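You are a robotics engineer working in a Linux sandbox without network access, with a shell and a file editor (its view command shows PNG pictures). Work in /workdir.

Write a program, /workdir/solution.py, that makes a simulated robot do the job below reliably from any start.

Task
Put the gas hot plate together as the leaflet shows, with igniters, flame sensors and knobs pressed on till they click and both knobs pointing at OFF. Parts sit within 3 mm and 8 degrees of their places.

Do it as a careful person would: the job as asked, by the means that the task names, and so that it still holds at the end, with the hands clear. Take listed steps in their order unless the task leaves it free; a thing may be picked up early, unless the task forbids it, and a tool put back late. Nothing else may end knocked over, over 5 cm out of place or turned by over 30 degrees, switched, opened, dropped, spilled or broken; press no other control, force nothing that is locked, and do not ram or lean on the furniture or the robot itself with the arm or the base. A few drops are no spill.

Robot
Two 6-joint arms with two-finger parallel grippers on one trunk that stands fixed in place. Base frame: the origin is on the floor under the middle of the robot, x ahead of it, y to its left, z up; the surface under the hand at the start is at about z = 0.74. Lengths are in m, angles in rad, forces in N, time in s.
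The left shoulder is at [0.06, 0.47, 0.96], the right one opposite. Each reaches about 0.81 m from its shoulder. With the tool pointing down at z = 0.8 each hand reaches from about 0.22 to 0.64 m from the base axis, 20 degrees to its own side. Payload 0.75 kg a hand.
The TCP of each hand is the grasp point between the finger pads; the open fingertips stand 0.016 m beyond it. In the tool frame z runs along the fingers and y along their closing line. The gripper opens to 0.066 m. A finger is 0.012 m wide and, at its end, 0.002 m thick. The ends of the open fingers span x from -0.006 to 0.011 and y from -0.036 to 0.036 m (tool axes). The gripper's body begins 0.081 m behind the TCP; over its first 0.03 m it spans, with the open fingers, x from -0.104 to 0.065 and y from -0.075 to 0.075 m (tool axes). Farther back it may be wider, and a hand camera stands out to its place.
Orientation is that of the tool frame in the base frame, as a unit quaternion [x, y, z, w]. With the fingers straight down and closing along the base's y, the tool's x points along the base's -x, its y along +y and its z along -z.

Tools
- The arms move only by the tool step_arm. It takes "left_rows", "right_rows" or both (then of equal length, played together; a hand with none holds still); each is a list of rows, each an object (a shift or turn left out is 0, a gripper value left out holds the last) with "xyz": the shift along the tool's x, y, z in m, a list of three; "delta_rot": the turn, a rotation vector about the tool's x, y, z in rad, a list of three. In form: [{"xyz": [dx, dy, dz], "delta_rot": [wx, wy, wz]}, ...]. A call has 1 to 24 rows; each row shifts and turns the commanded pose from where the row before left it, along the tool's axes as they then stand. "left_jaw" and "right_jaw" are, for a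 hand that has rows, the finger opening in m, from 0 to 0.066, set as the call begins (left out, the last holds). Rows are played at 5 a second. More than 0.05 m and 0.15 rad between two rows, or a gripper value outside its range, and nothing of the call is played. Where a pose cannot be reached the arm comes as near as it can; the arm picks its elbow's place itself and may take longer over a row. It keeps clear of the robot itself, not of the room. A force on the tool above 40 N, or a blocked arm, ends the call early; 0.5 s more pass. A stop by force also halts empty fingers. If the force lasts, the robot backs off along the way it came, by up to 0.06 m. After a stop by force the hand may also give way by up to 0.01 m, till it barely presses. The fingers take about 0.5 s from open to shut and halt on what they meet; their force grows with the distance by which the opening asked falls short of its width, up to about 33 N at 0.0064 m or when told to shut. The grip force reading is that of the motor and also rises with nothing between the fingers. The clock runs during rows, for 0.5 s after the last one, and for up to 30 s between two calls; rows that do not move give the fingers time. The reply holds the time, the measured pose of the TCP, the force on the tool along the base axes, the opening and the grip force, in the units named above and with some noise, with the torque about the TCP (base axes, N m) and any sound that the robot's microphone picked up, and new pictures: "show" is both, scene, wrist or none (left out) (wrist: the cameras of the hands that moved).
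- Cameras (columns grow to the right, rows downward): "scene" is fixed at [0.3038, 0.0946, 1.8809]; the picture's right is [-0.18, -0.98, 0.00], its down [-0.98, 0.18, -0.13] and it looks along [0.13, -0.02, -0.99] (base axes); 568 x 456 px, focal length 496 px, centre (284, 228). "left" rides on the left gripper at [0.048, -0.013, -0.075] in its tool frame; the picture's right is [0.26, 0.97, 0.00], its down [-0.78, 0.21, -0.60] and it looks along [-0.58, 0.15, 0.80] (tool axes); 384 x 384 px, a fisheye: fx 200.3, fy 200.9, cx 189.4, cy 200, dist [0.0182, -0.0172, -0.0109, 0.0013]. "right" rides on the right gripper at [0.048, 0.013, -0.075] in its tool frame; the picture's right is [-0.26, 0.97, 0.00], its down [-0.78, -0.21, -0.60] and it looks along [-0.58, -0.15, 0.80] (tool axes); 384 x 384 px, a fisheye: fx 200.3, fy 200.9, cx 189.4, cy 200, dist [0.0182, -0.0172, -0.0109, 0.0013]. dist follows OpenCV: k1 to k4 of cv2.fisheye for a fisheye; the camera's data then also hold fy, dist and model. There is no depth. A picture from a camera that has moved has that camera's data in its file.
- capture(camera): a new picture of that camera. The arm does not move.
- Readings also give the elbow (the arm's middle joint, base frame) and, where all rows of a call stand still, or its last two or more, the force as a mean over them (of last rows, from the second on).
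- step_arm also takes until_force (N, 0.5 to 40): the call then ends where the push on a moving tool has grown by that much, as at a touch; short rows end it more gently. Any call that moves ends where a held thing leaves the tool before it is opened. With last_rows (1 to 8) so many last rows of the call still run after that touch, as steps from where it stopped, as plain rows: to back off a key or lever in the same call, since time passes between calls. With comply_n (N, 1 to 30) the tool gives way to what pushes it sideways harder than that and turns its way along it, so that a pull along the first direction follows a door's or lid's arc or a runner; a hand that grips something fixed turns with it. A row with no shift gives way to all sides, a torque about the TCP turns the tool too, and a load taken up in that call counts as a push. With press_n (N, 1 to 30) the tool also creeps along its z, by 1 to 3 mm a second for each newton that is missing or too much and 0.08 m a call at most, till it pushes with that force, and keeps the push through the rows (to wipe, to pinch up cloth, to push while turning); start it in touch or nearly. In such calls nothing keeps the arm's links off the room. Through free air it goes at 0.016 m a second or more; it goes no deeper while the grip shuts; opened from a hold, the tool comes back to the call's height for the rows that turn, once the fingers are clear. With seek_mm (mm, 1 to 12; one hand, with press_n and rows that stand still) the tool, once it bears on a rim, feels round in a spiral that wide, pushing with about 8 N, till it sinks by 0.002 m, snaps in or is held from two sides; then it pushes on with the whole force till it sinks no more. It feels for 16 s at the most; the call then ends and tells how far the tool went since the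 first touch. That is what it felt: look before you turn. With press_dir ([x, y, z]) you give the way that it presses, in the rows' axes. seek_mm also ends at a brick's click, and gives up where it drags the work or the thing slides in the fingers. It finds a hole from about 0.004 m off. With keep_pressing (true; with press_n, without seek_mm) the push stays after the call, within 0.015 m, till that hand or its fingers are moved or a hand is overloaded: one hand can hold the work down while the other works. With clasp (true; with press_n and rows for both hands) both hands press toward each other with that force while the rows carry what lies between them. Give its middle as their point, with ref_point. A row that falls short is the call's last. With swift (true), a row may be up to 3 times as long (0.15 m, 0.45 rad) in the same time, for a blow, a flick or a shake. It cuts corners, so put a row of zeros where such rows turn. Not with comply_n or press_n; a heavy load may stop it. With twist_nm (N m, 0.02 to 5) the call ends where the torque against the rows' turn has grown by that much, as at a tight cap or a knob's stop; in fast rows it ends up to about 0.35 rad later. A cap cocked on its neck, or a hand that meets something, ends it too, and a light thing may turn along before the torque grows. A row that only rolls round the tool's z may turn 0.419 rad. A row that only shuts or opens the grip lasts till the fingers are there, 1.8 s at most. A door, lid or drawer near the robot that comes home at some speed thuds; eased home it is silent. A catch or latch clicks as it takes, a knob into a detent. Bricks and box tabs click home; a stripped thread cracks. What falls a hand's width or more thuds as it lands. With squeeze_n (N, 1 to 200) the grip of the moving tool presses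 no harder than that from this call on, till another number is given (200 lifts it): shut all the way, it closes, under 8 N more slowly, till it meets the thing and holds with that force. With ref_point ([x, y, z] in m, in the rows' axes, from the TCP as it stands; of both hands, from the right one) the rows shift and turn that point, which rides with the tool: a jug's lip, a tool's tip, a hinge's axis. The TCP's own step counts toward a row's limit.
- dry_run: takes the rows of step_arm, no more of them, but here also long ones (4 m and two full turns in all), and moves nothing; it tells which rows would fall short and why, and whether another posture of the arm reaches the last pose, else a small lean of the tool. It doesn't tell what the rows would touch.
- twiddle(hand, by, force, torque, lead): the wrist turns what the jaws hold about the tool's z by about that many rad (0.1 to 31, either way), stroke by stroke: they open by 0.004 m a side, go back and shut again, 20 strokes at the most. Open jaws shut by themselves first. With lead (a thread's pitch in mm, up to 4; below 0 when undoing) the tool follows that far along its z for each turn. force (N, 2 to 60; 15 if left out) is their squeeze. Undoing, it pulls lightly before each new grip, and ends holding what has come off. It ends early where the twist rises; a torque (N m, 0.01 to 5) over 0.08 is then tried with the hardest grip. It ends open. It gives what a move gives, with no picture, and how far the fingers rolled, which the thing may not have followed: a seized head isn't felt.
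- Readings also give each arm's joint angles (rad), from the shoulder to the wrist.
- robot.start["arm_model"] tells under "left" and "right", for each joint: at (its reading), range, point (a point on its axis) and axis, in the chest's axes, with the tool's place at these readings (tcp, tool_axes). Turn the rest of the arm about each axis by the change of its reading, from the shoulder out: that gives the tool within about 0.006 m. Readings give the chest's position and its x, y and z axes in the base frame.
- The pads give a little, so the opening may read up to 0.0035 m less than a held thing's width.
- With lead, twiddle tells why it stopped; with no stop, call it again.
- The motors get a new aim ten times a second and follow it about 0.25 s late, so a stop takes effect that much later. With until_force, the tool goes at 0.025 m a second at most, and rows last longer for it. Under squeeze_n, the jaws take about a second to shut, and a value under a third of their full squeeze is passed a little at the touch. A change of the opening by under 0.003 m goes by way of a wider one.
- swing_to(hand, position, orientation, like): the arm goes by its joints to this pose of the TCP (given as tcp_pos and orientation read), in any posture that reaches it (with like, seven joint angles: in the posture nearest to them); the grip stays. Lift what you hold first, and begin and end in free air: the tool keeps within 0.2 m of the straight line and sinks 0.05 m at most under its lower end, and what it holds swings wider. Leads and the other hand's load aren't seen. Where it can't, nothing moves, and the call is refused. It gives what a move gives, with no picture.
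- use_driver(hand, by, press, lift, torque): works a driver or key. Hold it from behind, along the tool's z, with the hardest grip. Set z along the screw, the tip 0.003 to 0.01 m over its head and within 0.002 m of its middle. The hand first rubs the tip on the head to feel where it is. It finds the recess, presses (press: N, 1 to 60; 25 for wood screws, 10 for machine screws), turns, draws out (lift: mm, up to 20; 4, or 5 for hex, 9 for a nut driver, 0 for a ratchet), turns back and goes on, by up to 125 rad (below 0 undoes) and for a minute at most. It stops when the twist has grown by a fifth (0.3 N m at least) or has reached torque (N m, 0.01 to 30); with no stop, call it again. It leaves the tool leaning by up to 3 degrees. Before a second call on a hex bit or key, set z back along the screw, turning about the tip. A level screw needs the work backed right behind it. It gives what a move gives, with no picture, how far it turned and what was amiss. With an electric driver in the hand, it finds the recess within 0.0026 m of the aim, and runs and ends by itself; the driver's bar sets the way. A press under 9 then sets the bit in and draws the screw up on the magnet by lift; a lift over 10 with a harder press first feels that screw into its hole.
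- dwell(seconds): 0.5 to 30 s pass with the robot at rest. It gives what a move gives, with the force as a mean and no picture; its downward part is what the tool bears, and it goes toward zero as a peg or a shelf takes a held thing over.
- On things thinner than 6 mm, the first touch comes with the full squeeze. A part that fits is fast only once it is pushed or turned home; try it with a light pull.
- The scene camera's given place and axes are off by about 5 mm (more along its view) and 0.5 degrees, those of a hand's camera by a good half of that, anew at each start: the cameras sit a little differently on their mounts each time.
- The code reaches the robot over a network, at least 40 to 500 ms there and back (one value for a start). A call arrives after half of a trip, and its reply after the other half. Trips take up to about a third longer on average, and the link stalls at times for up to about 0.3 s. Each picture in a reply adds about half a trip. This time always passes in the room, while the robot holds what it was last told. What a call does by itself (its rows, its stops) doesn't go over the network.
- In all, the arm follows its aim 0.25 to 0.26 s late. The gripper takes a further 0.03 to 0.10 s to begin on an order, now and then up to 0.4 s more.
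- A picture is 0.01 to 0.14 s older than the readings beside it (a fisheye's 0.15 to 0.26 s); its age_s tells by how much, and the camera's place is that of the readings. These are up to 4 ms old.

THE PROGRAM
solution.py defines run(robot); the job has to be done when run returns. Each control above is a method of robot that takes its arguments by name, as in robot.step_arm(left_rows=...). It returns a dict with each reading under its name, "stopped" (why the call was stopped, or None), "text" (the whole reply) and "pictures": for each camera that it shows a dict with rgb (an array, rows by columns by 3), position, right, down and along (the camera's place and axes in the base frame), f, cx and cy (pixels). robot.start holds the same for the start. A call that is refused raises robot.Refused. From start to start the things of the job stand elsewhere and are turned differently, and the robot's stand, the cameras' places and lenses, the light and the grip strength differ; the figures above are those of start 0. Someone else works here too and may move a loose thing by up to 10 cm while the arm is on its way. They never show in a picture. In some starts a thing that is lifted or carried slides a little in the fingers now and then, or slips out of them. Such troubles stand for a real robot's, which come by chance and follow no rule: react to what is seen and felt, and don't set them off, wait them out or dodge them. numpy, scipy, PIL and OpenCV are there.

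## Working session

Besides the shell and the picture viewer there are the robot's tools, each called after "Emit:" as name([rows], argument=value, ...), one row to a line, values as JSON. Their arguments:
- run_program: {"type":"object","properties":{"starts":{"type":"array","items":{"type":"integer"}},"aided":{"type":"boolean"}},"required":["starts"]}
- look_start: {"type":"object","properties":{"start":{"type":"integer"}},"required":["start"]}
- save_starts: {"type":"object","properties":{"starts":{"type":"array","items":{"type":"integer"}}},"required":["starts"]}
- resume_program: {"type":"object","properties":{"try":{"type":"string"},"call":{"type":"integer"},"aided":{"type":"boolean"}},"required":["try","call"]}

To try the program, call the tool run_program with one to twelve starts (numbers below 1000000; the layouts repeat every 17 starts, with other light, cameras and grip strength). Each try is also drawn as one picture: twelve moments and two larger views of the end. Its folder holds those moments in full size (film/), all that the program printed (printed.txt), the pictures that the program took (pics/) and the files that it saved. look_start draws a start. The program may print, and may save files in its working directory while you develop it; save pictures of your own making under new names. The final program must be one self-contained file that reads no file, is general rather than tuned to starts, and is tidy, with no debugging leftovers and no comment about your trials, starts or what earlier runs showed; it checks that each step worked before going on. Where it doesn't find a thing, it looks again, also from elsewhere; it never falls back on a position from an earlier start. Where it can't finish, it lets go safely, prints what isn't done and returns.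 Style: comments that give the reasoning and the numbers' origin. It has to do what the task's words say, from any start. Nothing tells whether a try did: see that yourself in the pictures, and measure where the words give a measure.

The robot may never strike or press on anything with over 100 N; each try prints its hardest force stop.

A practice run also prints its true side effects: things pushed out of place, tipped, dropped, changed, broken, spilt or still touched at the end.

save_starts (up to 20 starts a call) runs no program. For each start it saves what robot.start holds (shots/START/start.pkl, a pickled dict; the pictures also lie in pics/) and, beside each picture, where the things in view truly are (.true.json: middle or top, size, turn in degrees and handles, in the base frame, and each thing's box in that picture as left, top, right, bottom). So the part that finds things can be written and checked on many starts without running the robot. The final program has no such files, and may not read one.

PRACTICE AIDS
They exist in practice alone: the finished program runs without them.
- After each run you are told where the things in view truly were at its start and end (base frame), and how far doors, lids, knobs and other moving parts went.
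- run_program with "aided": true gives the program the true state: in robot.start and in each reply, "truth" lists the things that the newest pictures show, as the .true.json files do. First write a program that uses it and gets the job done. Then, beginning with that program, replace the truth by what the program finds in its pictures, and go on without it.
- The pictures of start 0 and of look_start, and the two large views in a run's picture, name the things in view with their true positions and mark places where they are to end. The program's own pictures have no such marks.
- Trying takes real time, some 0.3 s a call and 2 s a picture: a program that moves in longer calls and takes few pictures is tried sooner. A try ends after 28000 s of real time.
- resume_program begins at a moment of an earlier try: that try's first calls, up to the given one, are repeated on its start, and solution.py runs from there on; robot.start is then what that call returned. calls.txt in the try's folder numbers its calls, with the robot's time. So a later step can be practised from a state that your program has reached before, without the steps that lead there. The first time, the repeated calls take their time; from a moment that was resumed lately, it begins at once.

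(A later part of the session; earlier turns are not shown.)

View /workdir/tmp/a.png

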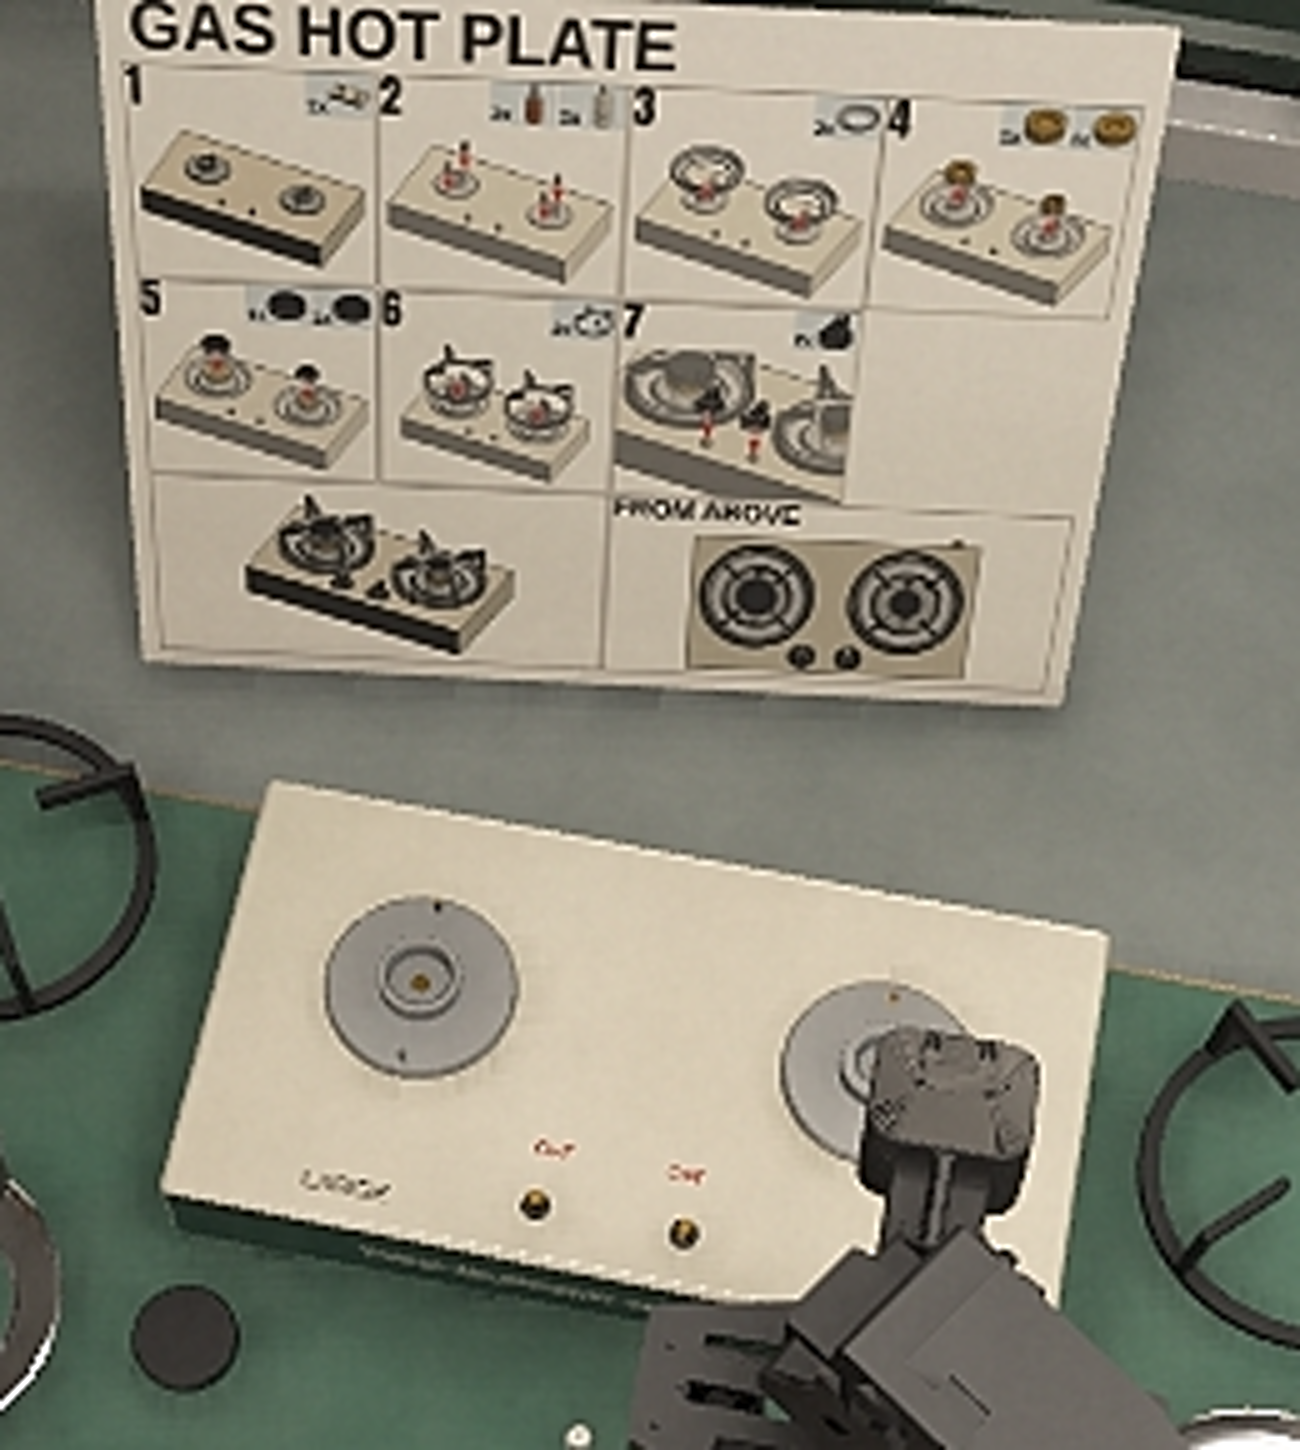

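Emit:
look_start(start=9)

```text
clock: 0.0
left_tcp_pos: [0.3131, 0.1655, 1.0597]
left_orientation: [0.0, 1.0, 0.004, -0.004]
left_wrist_force: [-0.4, 0.2, -0.1]
left_ft_torque: [0.03, -0.02, 0.01]
left_gripper_width: 0.0659
left_grip_force: 0.1
left_joint angles: [0.876, 0.133, 0.0, 1.405, 0.002, 1.618, 0.876]
left_elbow: [0.123, 0.3938, 1.2489]
right_tcp_pos: [0.3416, -0.0916, 0.9923]
right_orientation: [0.0, 1.0, -0.005, -0.002]
right_wrist_force: [-0.3, 1.0, -0.7]
right_ft_torque: [0.0, 0.01, -0.01]
right_gripper_width: 0.0659
right_grip_force: 0.1
right_joint angles: [0.932, 0.412, 0.0, 1.222, -0.002, 1.52, 0.93]
right_elbow: [0.1641, -0.3299, 1.211]
chest position: [0.0001, 0.0002, 0.9598]
chest axes: [[1.0, 0.0, 0.0], [0.0, 1.0, 0.0], [0.0, 0.0, 1.0]]
pictures: runs/002_start9/pics/000_scene.png, runs/002_start9/pics/000_right.png, runs/002_start9/pics/000_left.png
```

View /workdir/runs/002_start9/pics/000_scene.png

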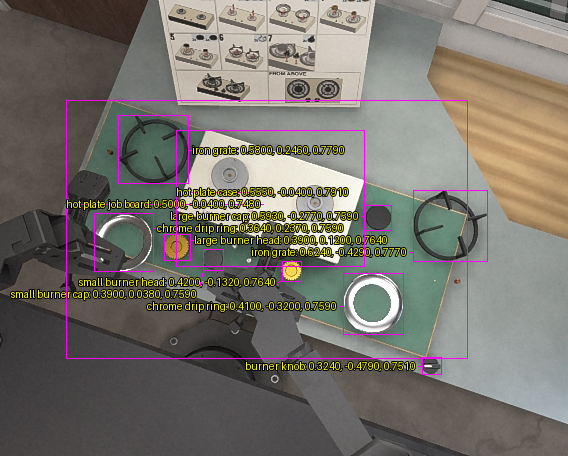

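```bash
cd /workdir; ls -R runs | head -30; which gcc g++ cc clang; python3 -m pip list 2>/dev/null; python3 --version
```

```text
runs:
002_start9

runs/002_start9:
pics

runs/002_start9/pics:
000_left.json
000_left.png
000_right.json
000_right.png
000_scene.json
000_scene.png
Python 3.13.15which: no gcc in (/usr/local/sbin:/usr/local/bin:/usr/sbin:/usr/bin:/sbin:/bin)
which: no g++ in (/usr/local/sbin:/usr/local/bin:/usr/sbin:/usr/bin:/sbin:/bin)
which: no cc in (/usr/local/sbin:/usr/local/bin:/usr/sbin:/usr/bin:/sbin:/bin)
which: no clang in (/usr/local/sbin:/usr/local/bin:/usr/sbin:/usr/bin:/sbin:/bin)
```

```bash
cd /workdir; mkdir -p dev; cat > dev/lib0.py <<'E'
import numpy as np, pickle, time
from scipy.spatial.transform import Rotation as Rot
np.set_printoptions(precision=4, suppress=True, linewidth=160)
DOWN=np.diag([-1.,1,-1])
def rz(a): return Rot.from_rotvec([0,0,a]).as_matrix()
def ry(a): return Rot.from_rotvec([0,a,0]).as_matrix()
def rx(a): return Rot.from_rotvec([a,0,0]).as_matrix()
class B:
    def __init__(s,robot):
        s.r=robot; s.last=robot.start; s.log=[]
        s.cmd={h:s.pose(h) for h in ('left','right')}
    def pose(s,h):
        return np.array(s.last[h+'_tcp_pos']),Rot.from_quat(s.last[h+'_orientation']).as_matrix()
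    def rows(s,p0,R0,p,R,step=0.045,n=None):
        w=Rot.from_matrix(R0.T@R).as_rotvec()
        n=n or max(1,int(np.ceil(max(np.linalg.norm(p-p0)/step,np.linalg.norm(w)/0.14))))
        out=[];Rc=R0
        for i in range(n):
            out.append({'xyz':[float(v) for v in Rc.T@(p-p0)/n],'delta_rot':[float(v) for v in w/n]})
            Rc=Rc@Rot.from_rotvec(w/n).as_matrix()
        return out
    def move(s,h,p,R,show='none',step=0.045,tag='',still=0,**kw):
        p=np.array(p,float)
        rows=s.rows(*s.cmd[h],p,R,step)+[{'xyz':[0,0,0]}]*still
        while rows:
            part,rows=rows[:24],rows[24:]
            s.last=s.r.step_arm(**{h+'_rows':part},show=show if not rows else 'none',**kw)
            if s.last['stopped']: break
        s.cmd[h]=(p,R)
        q,Q=s.pose(h)
        print(tag,h,'t',s.last['clock'],'cmd',p,'err mm',(q-p)*1000,'rot deg',np.degrees(Rot.from_matrix(Q@R.T).as_rotvec()),'F',s.last[h+'_wrist_force'],'w',s.last[h+'_gripper_width'],s.last['stopped'])
        s.log.append((tag,h,p,R,dict(s.last)))
        return s.last
    def cap(s,c,tag=''):
        r=s.r.capture(camera=c); s.log.append((tag,c,None,None,dict(r))); return r
    def save(s,name='log.pkl'): pickle.dump(s.log,open(name,'wb'))
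E
cat > dev/e1.py <<'E'
def run(robot):
    b=B(robot)
    print([k for k in robot.start])
    b.move('right',[0.30,-0.35,1.0],DOWN)
    r=b.move('left',[0.45,0.1,1.05],DOWN,show='wrist',tag='high',still=2)
    print(r['text'])
    b.move('left',[0.62,0.12,0.98],ry(-0.6)@DOWN,show='wrist',tag='leaf',still=2)
    b.move('left',[0.68,0.16,0.95],ry(-0.5)@DOWN,show='wrist',tag='leaf',still=2)
    b.move('left',[0.68,0.06,0.95],ry(-0.5)@DOWN,show='wrist',tag='leaf',still=2)
    b.move('left',[0.68,0.16,0.88],ry(-0.5)@DOWN,show='wrist',tag='leaf',still=2)
    b.move('left',[0.68,0.06,0.88],ry(-0.5)@DOWN,show='wrist',tag='leaf',still=2)
    b.move('left',[0.575,0.105,0.90],DOWN,show='wrist',tag='burner',still=2)
    b.move('left',[0.575,0.105,0.86],DOWN,show='wrist',tag='burner',still=2)
    b.move('left',[0.50,0.04,0.86],DOWN,show='wrist',tag='spindle',still=2)
    b.move('left',[0.49,0.04,0.845],DOWN,show='wrist',tag='spindle',still=2)
    b.move('left',[0.36,0.16,0.86],DOWN,tag='head',still=2)
    b.move('left',[0.36,0.16,0.81],DOWN,show='wrist',tag='head',still=2)
    b.move('left',[0.378,0.071,0.80],DOWN,show='wrist',tag='cap',still=2)
    b.move('left',[0.41,0.29,0.83],DOWN,show='wrist',tag='ring',still=2)
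    b.move('left',[0.455,0.412,0.81],DOWN,show='wrist',tag='sensor',still=2)
    b.move('left',[0.325,0.389,0.81],DOWN,show='wrist',tag='knob',still=2)
    b.move('left',[0.5,0.36,0.88],DOWN,tag='grate',still=2)
    b.move('left',[0.64,0.359,0.86],DOWN,show='both',tag='grate',still=2)
    b.move('left',[0.3,0.359,1.0],DOWN,tag='away',still=2)
    b.move('right',[0.307,-0.04,0.9],DOWN,show='wrist',tag='ign',still=2)
    b.move('right',[0.307,-0.04,0.80],DOWN,show='wrist',tag='ign',still=2)
    b.move('right',[0.322,-0.146,0.81],DOWN,show='wrist',tag='head',still=2)
    b.move('right',[0.322,-0.146,0.81],DOWN,show='wrist',tag='shut',still=4,right_jaw=0.0)
    b.move('right',[0.322,-0.146,0.9],DOWN,show='wrist',tag='half',still=4,right_jaw=0.03)
    b.save()
E
cat dev/lib0.py dev/e1.py > solution.py
```

```text
(no output)
```

Emit:
run_program(starts=[0], aided=true)

```text
start 0: the program ran to its end; ended at 48 s after 25 calls; force stops 0; side effects: none; picture: runs/003_start0/film.png
truly, at the start (base frame, m): chrome drip ring middle [0.41, 0.29, 0.759], turned -90.0 degrees; large burner head middle [0.359, 0.16, 0.764], turned 162.0 degrees; large burner cap middle [0.367, -0.013, 0.759], turned -75.0 degrees; iron grate middle [0.654, 0.359, 0.779], turned -19.0 degrees; chrome drip ring middle [0.368, -0.272, 0.759], turned 38.0 degrees; small burner head middle [0.322, -0.146, 0.756], turned -89.0 degrees; small burner cap middle [0.378, 0.071, 0.759], turned -136.0 degrees; iron grate middle [0.633, -0.301, 0.779], turned 17.0 degrees; copper flame sensor middle [0.455, 0.412, 0.766], turned 25.0 degrees; burner knob middle [0.325, 0.389, 0.759], turned 97.0 degrees; white igniter middle [0.307, -0.04, 0.754], turned 81.0 degrees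; burner knob middle [0.419, -0.427, 0.758], turned -75.0 degrees; hot plate job board middle [0.5, 0.01, 0.748], turned -90.0 degrees; hot plate case middle [0.555, 0.01, 0.791], turned -90.0 degrees
truly, at the end (base frame, m): chrome drip ring middle [0.41, 0.29, 0.759], turned -90.0 degrees; large burner head middle [0.359, 0.16, 0.764], turned 162.0 degrees; large burner cap middle [0.367, -0.013, 0.759], turned -75.0 degrees; iron grate middle [0.654, 0.359, 0.779], turned -19.0 degrees; chrome drip ring middle [0.368, -0.272, 0.759], turned 38.0 degrees; small burner head middle [0.322, -0.146, 0.756], turned -89.0 degrees; small burner cap middle [0.378, 0.071, 0.759], turned -136.0 degrees; iron grate middle [0.633, -0.301, 0.779], turned 17.0 degrees; white igniter middle [0.311, 0.029, 0.754], turned 7.0 degrees; copper flame sensor middle [0.455, 0.412, 0.766], turned 25.0 degrees; burner knob middle [0.325, 0.389, 0.759], turned 97.0 degrees; white igniter middle [0.307, -0.04, 0.754], turned 81.0 degrees; burner knob middle [0.419, -0.427, 0.758], turned -75.0 degrees; hot plate job board middle [0.5, 0.01, 0.748], turned -90.0 degrees; hot plate case middle [0.555, 0.01, 0.791], turned -90.0 degrees
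 83.4  14.3] rot deg [-0.2221 -2.204  -0.0567] F [-8.3, 4.8, -1.3] w 0.066 None
burner left t 14.3 cmd [0.575 0.105 0.9  ] err mm [-36.1  80.6  -8. ] rot deg [ 0.4583 -1.1459 -0.1146] F [8.4, -4.5, -0.9] w 0.066 None
burner left t 15.7 cmd [0.575 0.105 0.86 ] err mm [-34.9  80.5   8.7] rot deg [-0.1146 -2.0624 -0.2292] F [3.6, -1.8, 1.2] w 0.066 None
spindle left t 17.5 cmd [0.5  0.04 0.86] err mm [-35.8  86.1  -9.4] rot deg [ 0.9167 -0.9167 -0.2292] F [5.3, -5.4, -0.5] w 0.066 None
spindle left t 18.9 cmd [0.49  0.04  0.845] err mm [-35.   85.1  -8.9] rot deg [ 0.9167 -0.9167 -0.2292] F [5.8, -5.3, -0.6] w 0.066 None
head left t 20.9 cmd [0.36 0.16 0.86] err mm [-35.3  83.6  -7.4] rot deg [ 0.3437 -1.7187  0.    ] F [3.5, -4.7, -1.2] w 0.066 None
head left t 22.4 cmd [0.36 0.16 0.81] err mm [-29.9  81.3   5.5] rot deg [-0.8019 -2.9787  0.    ] F [0.3, -0.6, 1.4] w 0.066 None
cap left t 24.2 cmd [0.378 0.071 0.8  ] err mm [-30.8  83.    2.9] rot deg [-0.3437 -2.7497 -0.1146] F [-3.2, 3.5, 0.7] w 0.066 None
ring left t 26.4 cmd [0.41 0.29 0.83] err mm [-33.3  80.7  -2.8] rot deg [-0.3437 -1.7187 -0.2292] F [4.0, -0.4, -2.3] w 0.066 None
sensor left t 28.2 cmd [0.455 0.412 0.81 ] err mm [-32.6  79.3   5.2] rot deg [-0.9165 -2.7496 -0.2291] F [-3.4, -0.4, 1.9] w 0.066 None
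knob left t 30.0 cmd [0.325 0.389 0.81 ] err mm [-32.7  82.5  -5.2] rot deg [-0.9166 -1.7187 -0.2292] F [3.4, 1.2, -1.6] w 0.066 None
grate left t 32.2 cmd [0.5  0.36 0.88] err mm [-36.9  82.9   6.3] rot deg [-0.9166 -2.6351 -0.1146] F [-4.6, 0.1, 0.0] w 0.066 None
grate left t 34.1 cmd [0.64  0.359 0.86 ] err mm [-37.2  79.   11.7] rot deg [-0.9166 -2.2915 -0.2291] F [-7.1, 0.3, -1.1] w 0.066 None
away left t 37.3 cmd [0.3   0.359 1.   ] err mm [-37.3  82.4  -4.1] rot deg [-0.9166 -2.5206 -0.1146] F [3.4, -0.2, 2.0] w 0.066 None
ign right t 40.0 cmd [ 0.307 -0.04   0.9  ] err mm [ 0.3 -0.5  5. ] rot deg [ 0.3438 -0.3438 -0.1146] F [-3.4, -6.6, -1.2] w 0.066 None
ign right t 41.8 cmd [ 0.307 -0.04   0.8  ] err mm [2.5 4.  8.8] rot deg [ 0.9167 -0.5729  0.    ] F [0.7, 0.5, 2.3] w 0.066 None
head right t 43.6 cmd [ 0.322 -0.146  0.81 ] err mm [-2.1  0.6 -7.9] rot deg [-0.6875  0.5729 -0.1146] F [3.0, 5.1, -1.6] w 0.066 None
shut right t 45.8 cmd [ 0.322 -0.146  0.81 ] err mm [-2.   0.1 -7.8] rot deg [-0.6875  0.5729 -0.2292] F [2.8, 3.6, -1.3] w 0.0 None
half right t 47.8 cmd [ 0.322 -0.146  0.9  ] err mm [ -1.8   0.6 -11.7] rot deg [-1.1459  0.9167 -0.2292] F [-0.6, -0.1, -3.3] w 0.03 None
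```

```bash
cd /workdir; ls runs/003_start0 runs/003_start0/pics; head -c 5000 runs/003_start0/printed.txt; head -c 3000 runs/003_start0/calls.txt
```

```text
runs/003_start0:
calls.txt
film
film.png
log.pkl
pics
printed.txt
solution.py

runs/003_start0/pics:
000_left.json
000_left.png
000_right.json
000_right.png
000_scene.json
000_scene.png
002_left.json
002_left.png
003_left.json
003_left.png
005_left.json
005_left.png
006_left.json
006_left.png
007_left.json
007_left.png
008_left.json
008_left.png
010_left.json
010_left.png
011_left.json
011_left.png
012_left.json
012_left.png
014_left.json
014_left.png
016_left.json
016_left.png
017_left.json
017_left.png
019_left.json
019_left.png
020_left.json
020_left.png
021_left.json
021_left.png
024_left.json
024_left.png
024_scene.json
024_scene.png
026_right.json
026_right.png
028_right.json
028_right.png
029_right.json
029_right.png
030_right.json
030_right.png
032_right.json
032_right.png
['stopped', 'text', 'clock', 'left_tcp_pos', 'left_orientation', 'left_wrist_force', 'left_ft_torque', 'left_gripper_width', 'left_grip_force', 'left_joint angles', 'left_elbow', 'right_tcp_pos', 'right_orientation', 'right_wrist_force', 'right_ft_torque', 'right_gripper_width', 'right_grip_force', 'right_joint angles', 'right_elbow', 'chest position', 'chest axes', 'truth', 'pictures', 'arm_model']
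 right t 2.1 cmd [ 0.3  -0.35  1.  ] err mm [ 0.8  1.6 -1.2] rot deg [0.1146 0.8021 0.    ] F [4.9, 2.6, 1.1] w 0.066 None
high left t 4.0 cmd [0.45 0.1  1.05] err mm [-7.8  4.7  2.2] rot deg [0.3438 0.3438 0.    ] F [-1.8, 2.0, 0.7] w 0.066 None
clock: 4.0
left_tcp_pos: [0.4422, 0.1047, 1.0522]
left_orientation: [0.0, 1.0, 0.003, -0.003]
left_wrist_force: [-1.8, 2.0, 0.7]
left_ft_torque: [-0.01, -0.08, 0.03]
left_gripper_width: 0.066
left_grip_force: 0.1
left_joint angles: [0.763, 0.855, 0.0, 0.229, 0.0, 2.066, 0.761]
left_elbow: [0.2521, 0.2859, 1.1119]
left hand out of reach, approached as far as the arm can: row 5 (row 5: the arm is stretched; short by 0.01 m and 0.0 rad)
right_tcp_pos: [0.3008, -0.3491, 0.9989]
right_orientation: [0.001, 1.0, 0.003, -0.007]
right_wrist_force: [3.7, 0.8, 1.4]
right_ft_torque: [-0.07, 0.07, -0.01]
right_gripper_width: 0.066
right_grip_force: 0.0
right_joint angles: [0.456, -0.265, 0.0, 2.059, 0.014, 1.358, 0.454]
right_elbow: [0.041, -0.479, 1.2649]
left joints allow a turn about the tool's z of: [3.665, -2.269]
chest position: [-0.0, 0.0, 0.96]
chest axes: [[1.0, 0.0, 0.0], [0.0, 1.0, 0.0], [0.0, 0.0, 1.0]]
leaf left t 6.2 cmd [0.62 0.12 0.98] err mm [-9.6  1.6  6.6] rot deg [-0.185   0.1889 -0.1772] F [-1.0, 0.0, 2.2] w 0.066 None
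leaf left t 7.5 cmd [0.68 0.16 0.95] err mm [-38.  -16.3  19.7] rot deg [-0.7488 -2.6763 -0.3095] F [-4.4, 2.4, -0.7] w 0.066 None
leaf left t 8.5 cmd [0.68 0.06 0.95] err mm [-37.8  83.7  16.2] rot deg [-0.5834 -2.3145 -0.0307] F [-3.8, 2.6, 0.2] w 0.066 None
leaf left t 10.5 cmd [0.68 0.16 0.88] err mm [-37.2  82.5  -3.7] rot deg [ 0.3614 -0.8976 -0.026 ] F [7.5, -4.5, -1.0] w 0.066 None
leaf left t 12.3 cmd [0.68 0.06 0.88] err mm [-35.6  83.4  14.3] rot deg [-0.2221 -2.204  -0.0567] F [-8.3, 4.8, -1.3] w 0.066 None
burner left t 14.3 cmd [0.575 0.105 0.9  ] err mm [-36.1  80.6  -8. ] rot deg [ 0.4583 -1.1459 -0.1146] F [8.4, -4.5, -0.9] w 0.066 None
burner left t 15.7 cmd [0.575 0.105 0.86 ] err mm [-34.9  80.5   8.7] rot deg [-0.1146 -2.0624 -0.2292] F [3.6, -1.8, 1.2] w 0.066 None
spindle left t 17.5 cmd [0.5  0.04 0.86] err mm [-35.8  86.1  -9.4] rot deg [ 0.9167 -0.9167 -0.2292] F [5.3, -5.4, -0.5] w 0.066 None
spindle left t 18.9 cmd [0.49  0.04  0.845] err mm [-35.   85.1  -8.9] rot deg [ 0.9167 -0.9167 -0.2292] F [5.8, -5.3, -0.6] w 0.066 None
head left t 20.9 cmd [0.36 0.16 0.86] err mm [-35.3  83.6  -7.4] rot deg [ 0.3437 -1.7187  0.    ] F [3.5, -4.7, -1.2] w 0.066 None
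head left t 22.4 cmd [0.36 0.16 0.81] err mm [-29.9  81.3   5.5] rot deg [-0.8019 -2.9787  0.    ] F [0.3, -0.6, 1.4] w 0.066 None
cap left t 24.2 cmd [0.378 0.071 0.8  ] err mm [-30.8  83.    2.9] rot deg [-0.3437 -2.7497 -0.1146] F [-3.2, 3.5, 0.7] w 0.066 None
ring left t 26.4 cmd [0.41 0.29 0.83] err mm [-33.3  80.7  -2.8] rot deg [-0.3437 -1.7187 -0.2292] F [4.0, -0.4, -2.3] w 0.066 None
sensor left t 28.2 cmd [0.455 0.412 0.81 ] err mm [-32.6  79.3   5.2] rot deg [-0.9165 -2.7496 -0.2291] F [-3.4, -0.4, 1.9] w 0.066 None
knob left t 30.0 cmd [0.325 0.389 0.81 ] err mm [-32.7  82.5  -5.2] rot deg [-0.9166 -1.7187 -0.2292] F [3.4, 1.2, -1.6] w 0.066 None
grate left t 32.2 cmd [0.5  0.36 0.88] err mm [-36.9  82.9   6.3] rot deg [-0.9166 -2.6351 -0.1146] F [-4.6, 0.1, 0.0] w 0.066 None
grate left t 34.1 cmd [0.64  0.359 0.86 ] err mm [-37.2  79.   11.7] rot deg [-0.9166 -2.2915 -0.2291] F [-7.1, 0.3, -1.1] w 0.066 None
away left t 37.3 cmd [0.3   0.359 1.   ] err mm [-37.3  82.4  -4.1] rot deg [-0.9166 -2.5206 -0.1146] F [3.4, -0.2, 2.0] w 0.066 None
ign right t 40.0 cmd [ 0.307 -0.04   0.9  ] err mm [ 0.3 -0.5  5. ] rot deg [ 0.3438 -0.3438 -0.1146] F [-3.4, -6.6, -1.2] w 0.066 None
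ign right t 41.8 cmd [ 0.307 -0.04   0.8  ] err mm [2.5 4.  8.8] rot deg [ 0.9167 -0.5729  0.    ] F [0.7, 0.5, 2.3] w 0.066 None
head right t 43.6 cmd [ 0.322 -0.146  0.81 ] err mm [-2.1  0.6 -7.9] rot deg [-0.6875  0.5729 -0.1146] F [3.0, 5.1, -1.6] w 0.066 None
shut right t 45.8 cmd [ 0.322 -0.146  0.81 ] err mm [-2.   0.1 -7.8] rot deg [-0.6875  0.5729 -0.2292] F [2.8, 3.6, -1.3] w 0.0 None
half right t 47.8 cmd [ 0.322 -0.146  0.9  ] err mm [ -1.8   0.6 -11.7] rot deg [-1.1459  0.9167 -0.2292] F [-0.6, -0.1, -3.3] w 0.03 None
1 2.1 s step_arm
2 4.0 s step_arm
3 6.2 s step_arm
4 7.5 s step_arm
5 8.5 s step_arm
6 10.5 s step_arm
7 12.3 s step_arm
8 14.3 s step_arm
9 15.7 s step_arm
10 17.5 s step_arm
11 18.9 s step_arm
12 20.9 s step_arm
13 22.4 s step_arm
14 24.2 s step_arm
15 26.4 s step_arm
16 28.2 s step_arm
17 30.0 s step_arm
18 32.2 s step_arm
19 34.1 s step_arm
20 37.3 s step_arm
21 40.0 s step_arm
22 41.8 s step_arm
23 43.6 s step_arm
24 45.8 s step_arm
25 47.8 s step_arm
```

View /workdir/runs/003_start0/film.png

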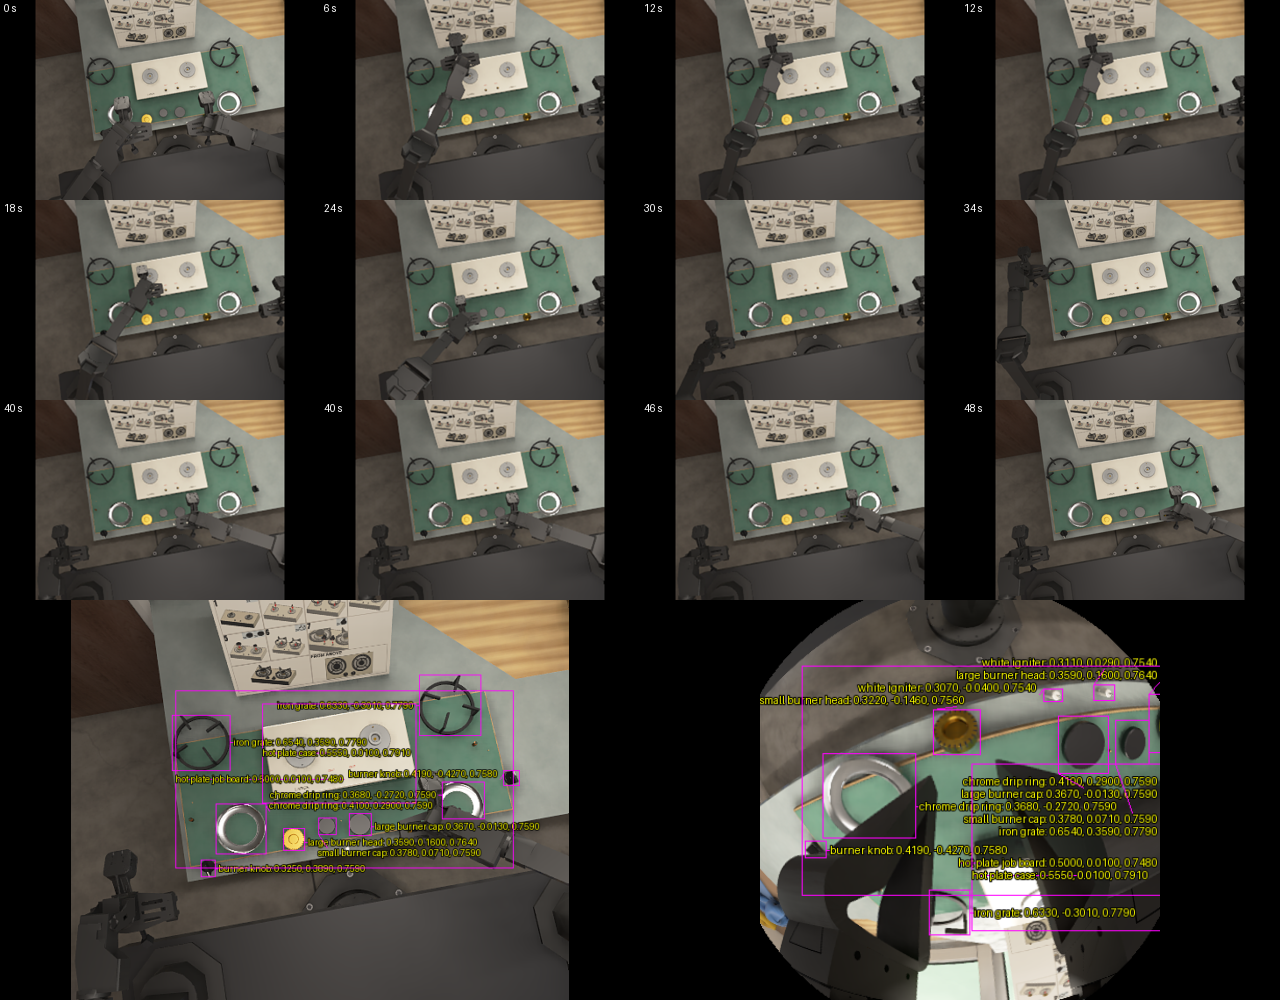

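```bash
cd /workdir; cat > dev/mont.py <<'E'
import sys,cv2,numpy as np,glob,os
def mont(ims,cols,out,labels=None):
    ims=list(ims)
    if labels:
        ims=[cv2.putText(i.copy(),str(l),(5,18),0,0.55,(0,255,255),1,cv2.LINE_AA) for i,l in zip(ims,labels)]
    while len(ims)%cols: ims.append(ims[0]*0)
    cv2.imwrite(out,np.vstack([np.hstack(ims[i:i+cols]) for i in range(0,len(ims),cols)]))
if __name__=='__main__':
    d,out,sc,cols=sys.argv[1],sys.argv[2],float(sys.argv[3]),int(sys.argv[4])
    fs=[f for a in sys.argv[5:] for f in sorted(glob.glob(f'{d}/pics/{a}*.png'))]
    mont([cv2.resize(cv2.imread(f)[::-1,::-1],None,fx=sc,fy=sc,interpolation=cv2.INTER_CUBIC) for f in fs],cols,out,[os.path.basename(f) for f in fs])
E
python3 dev/mont.py runs/003_start0 tmp/a.png 2 2 003 005 007 008;  python3 dev/mont.py runs/003_start0 tmp/b.png 2 2 010 028 029 030
```

```text
(no output)
```

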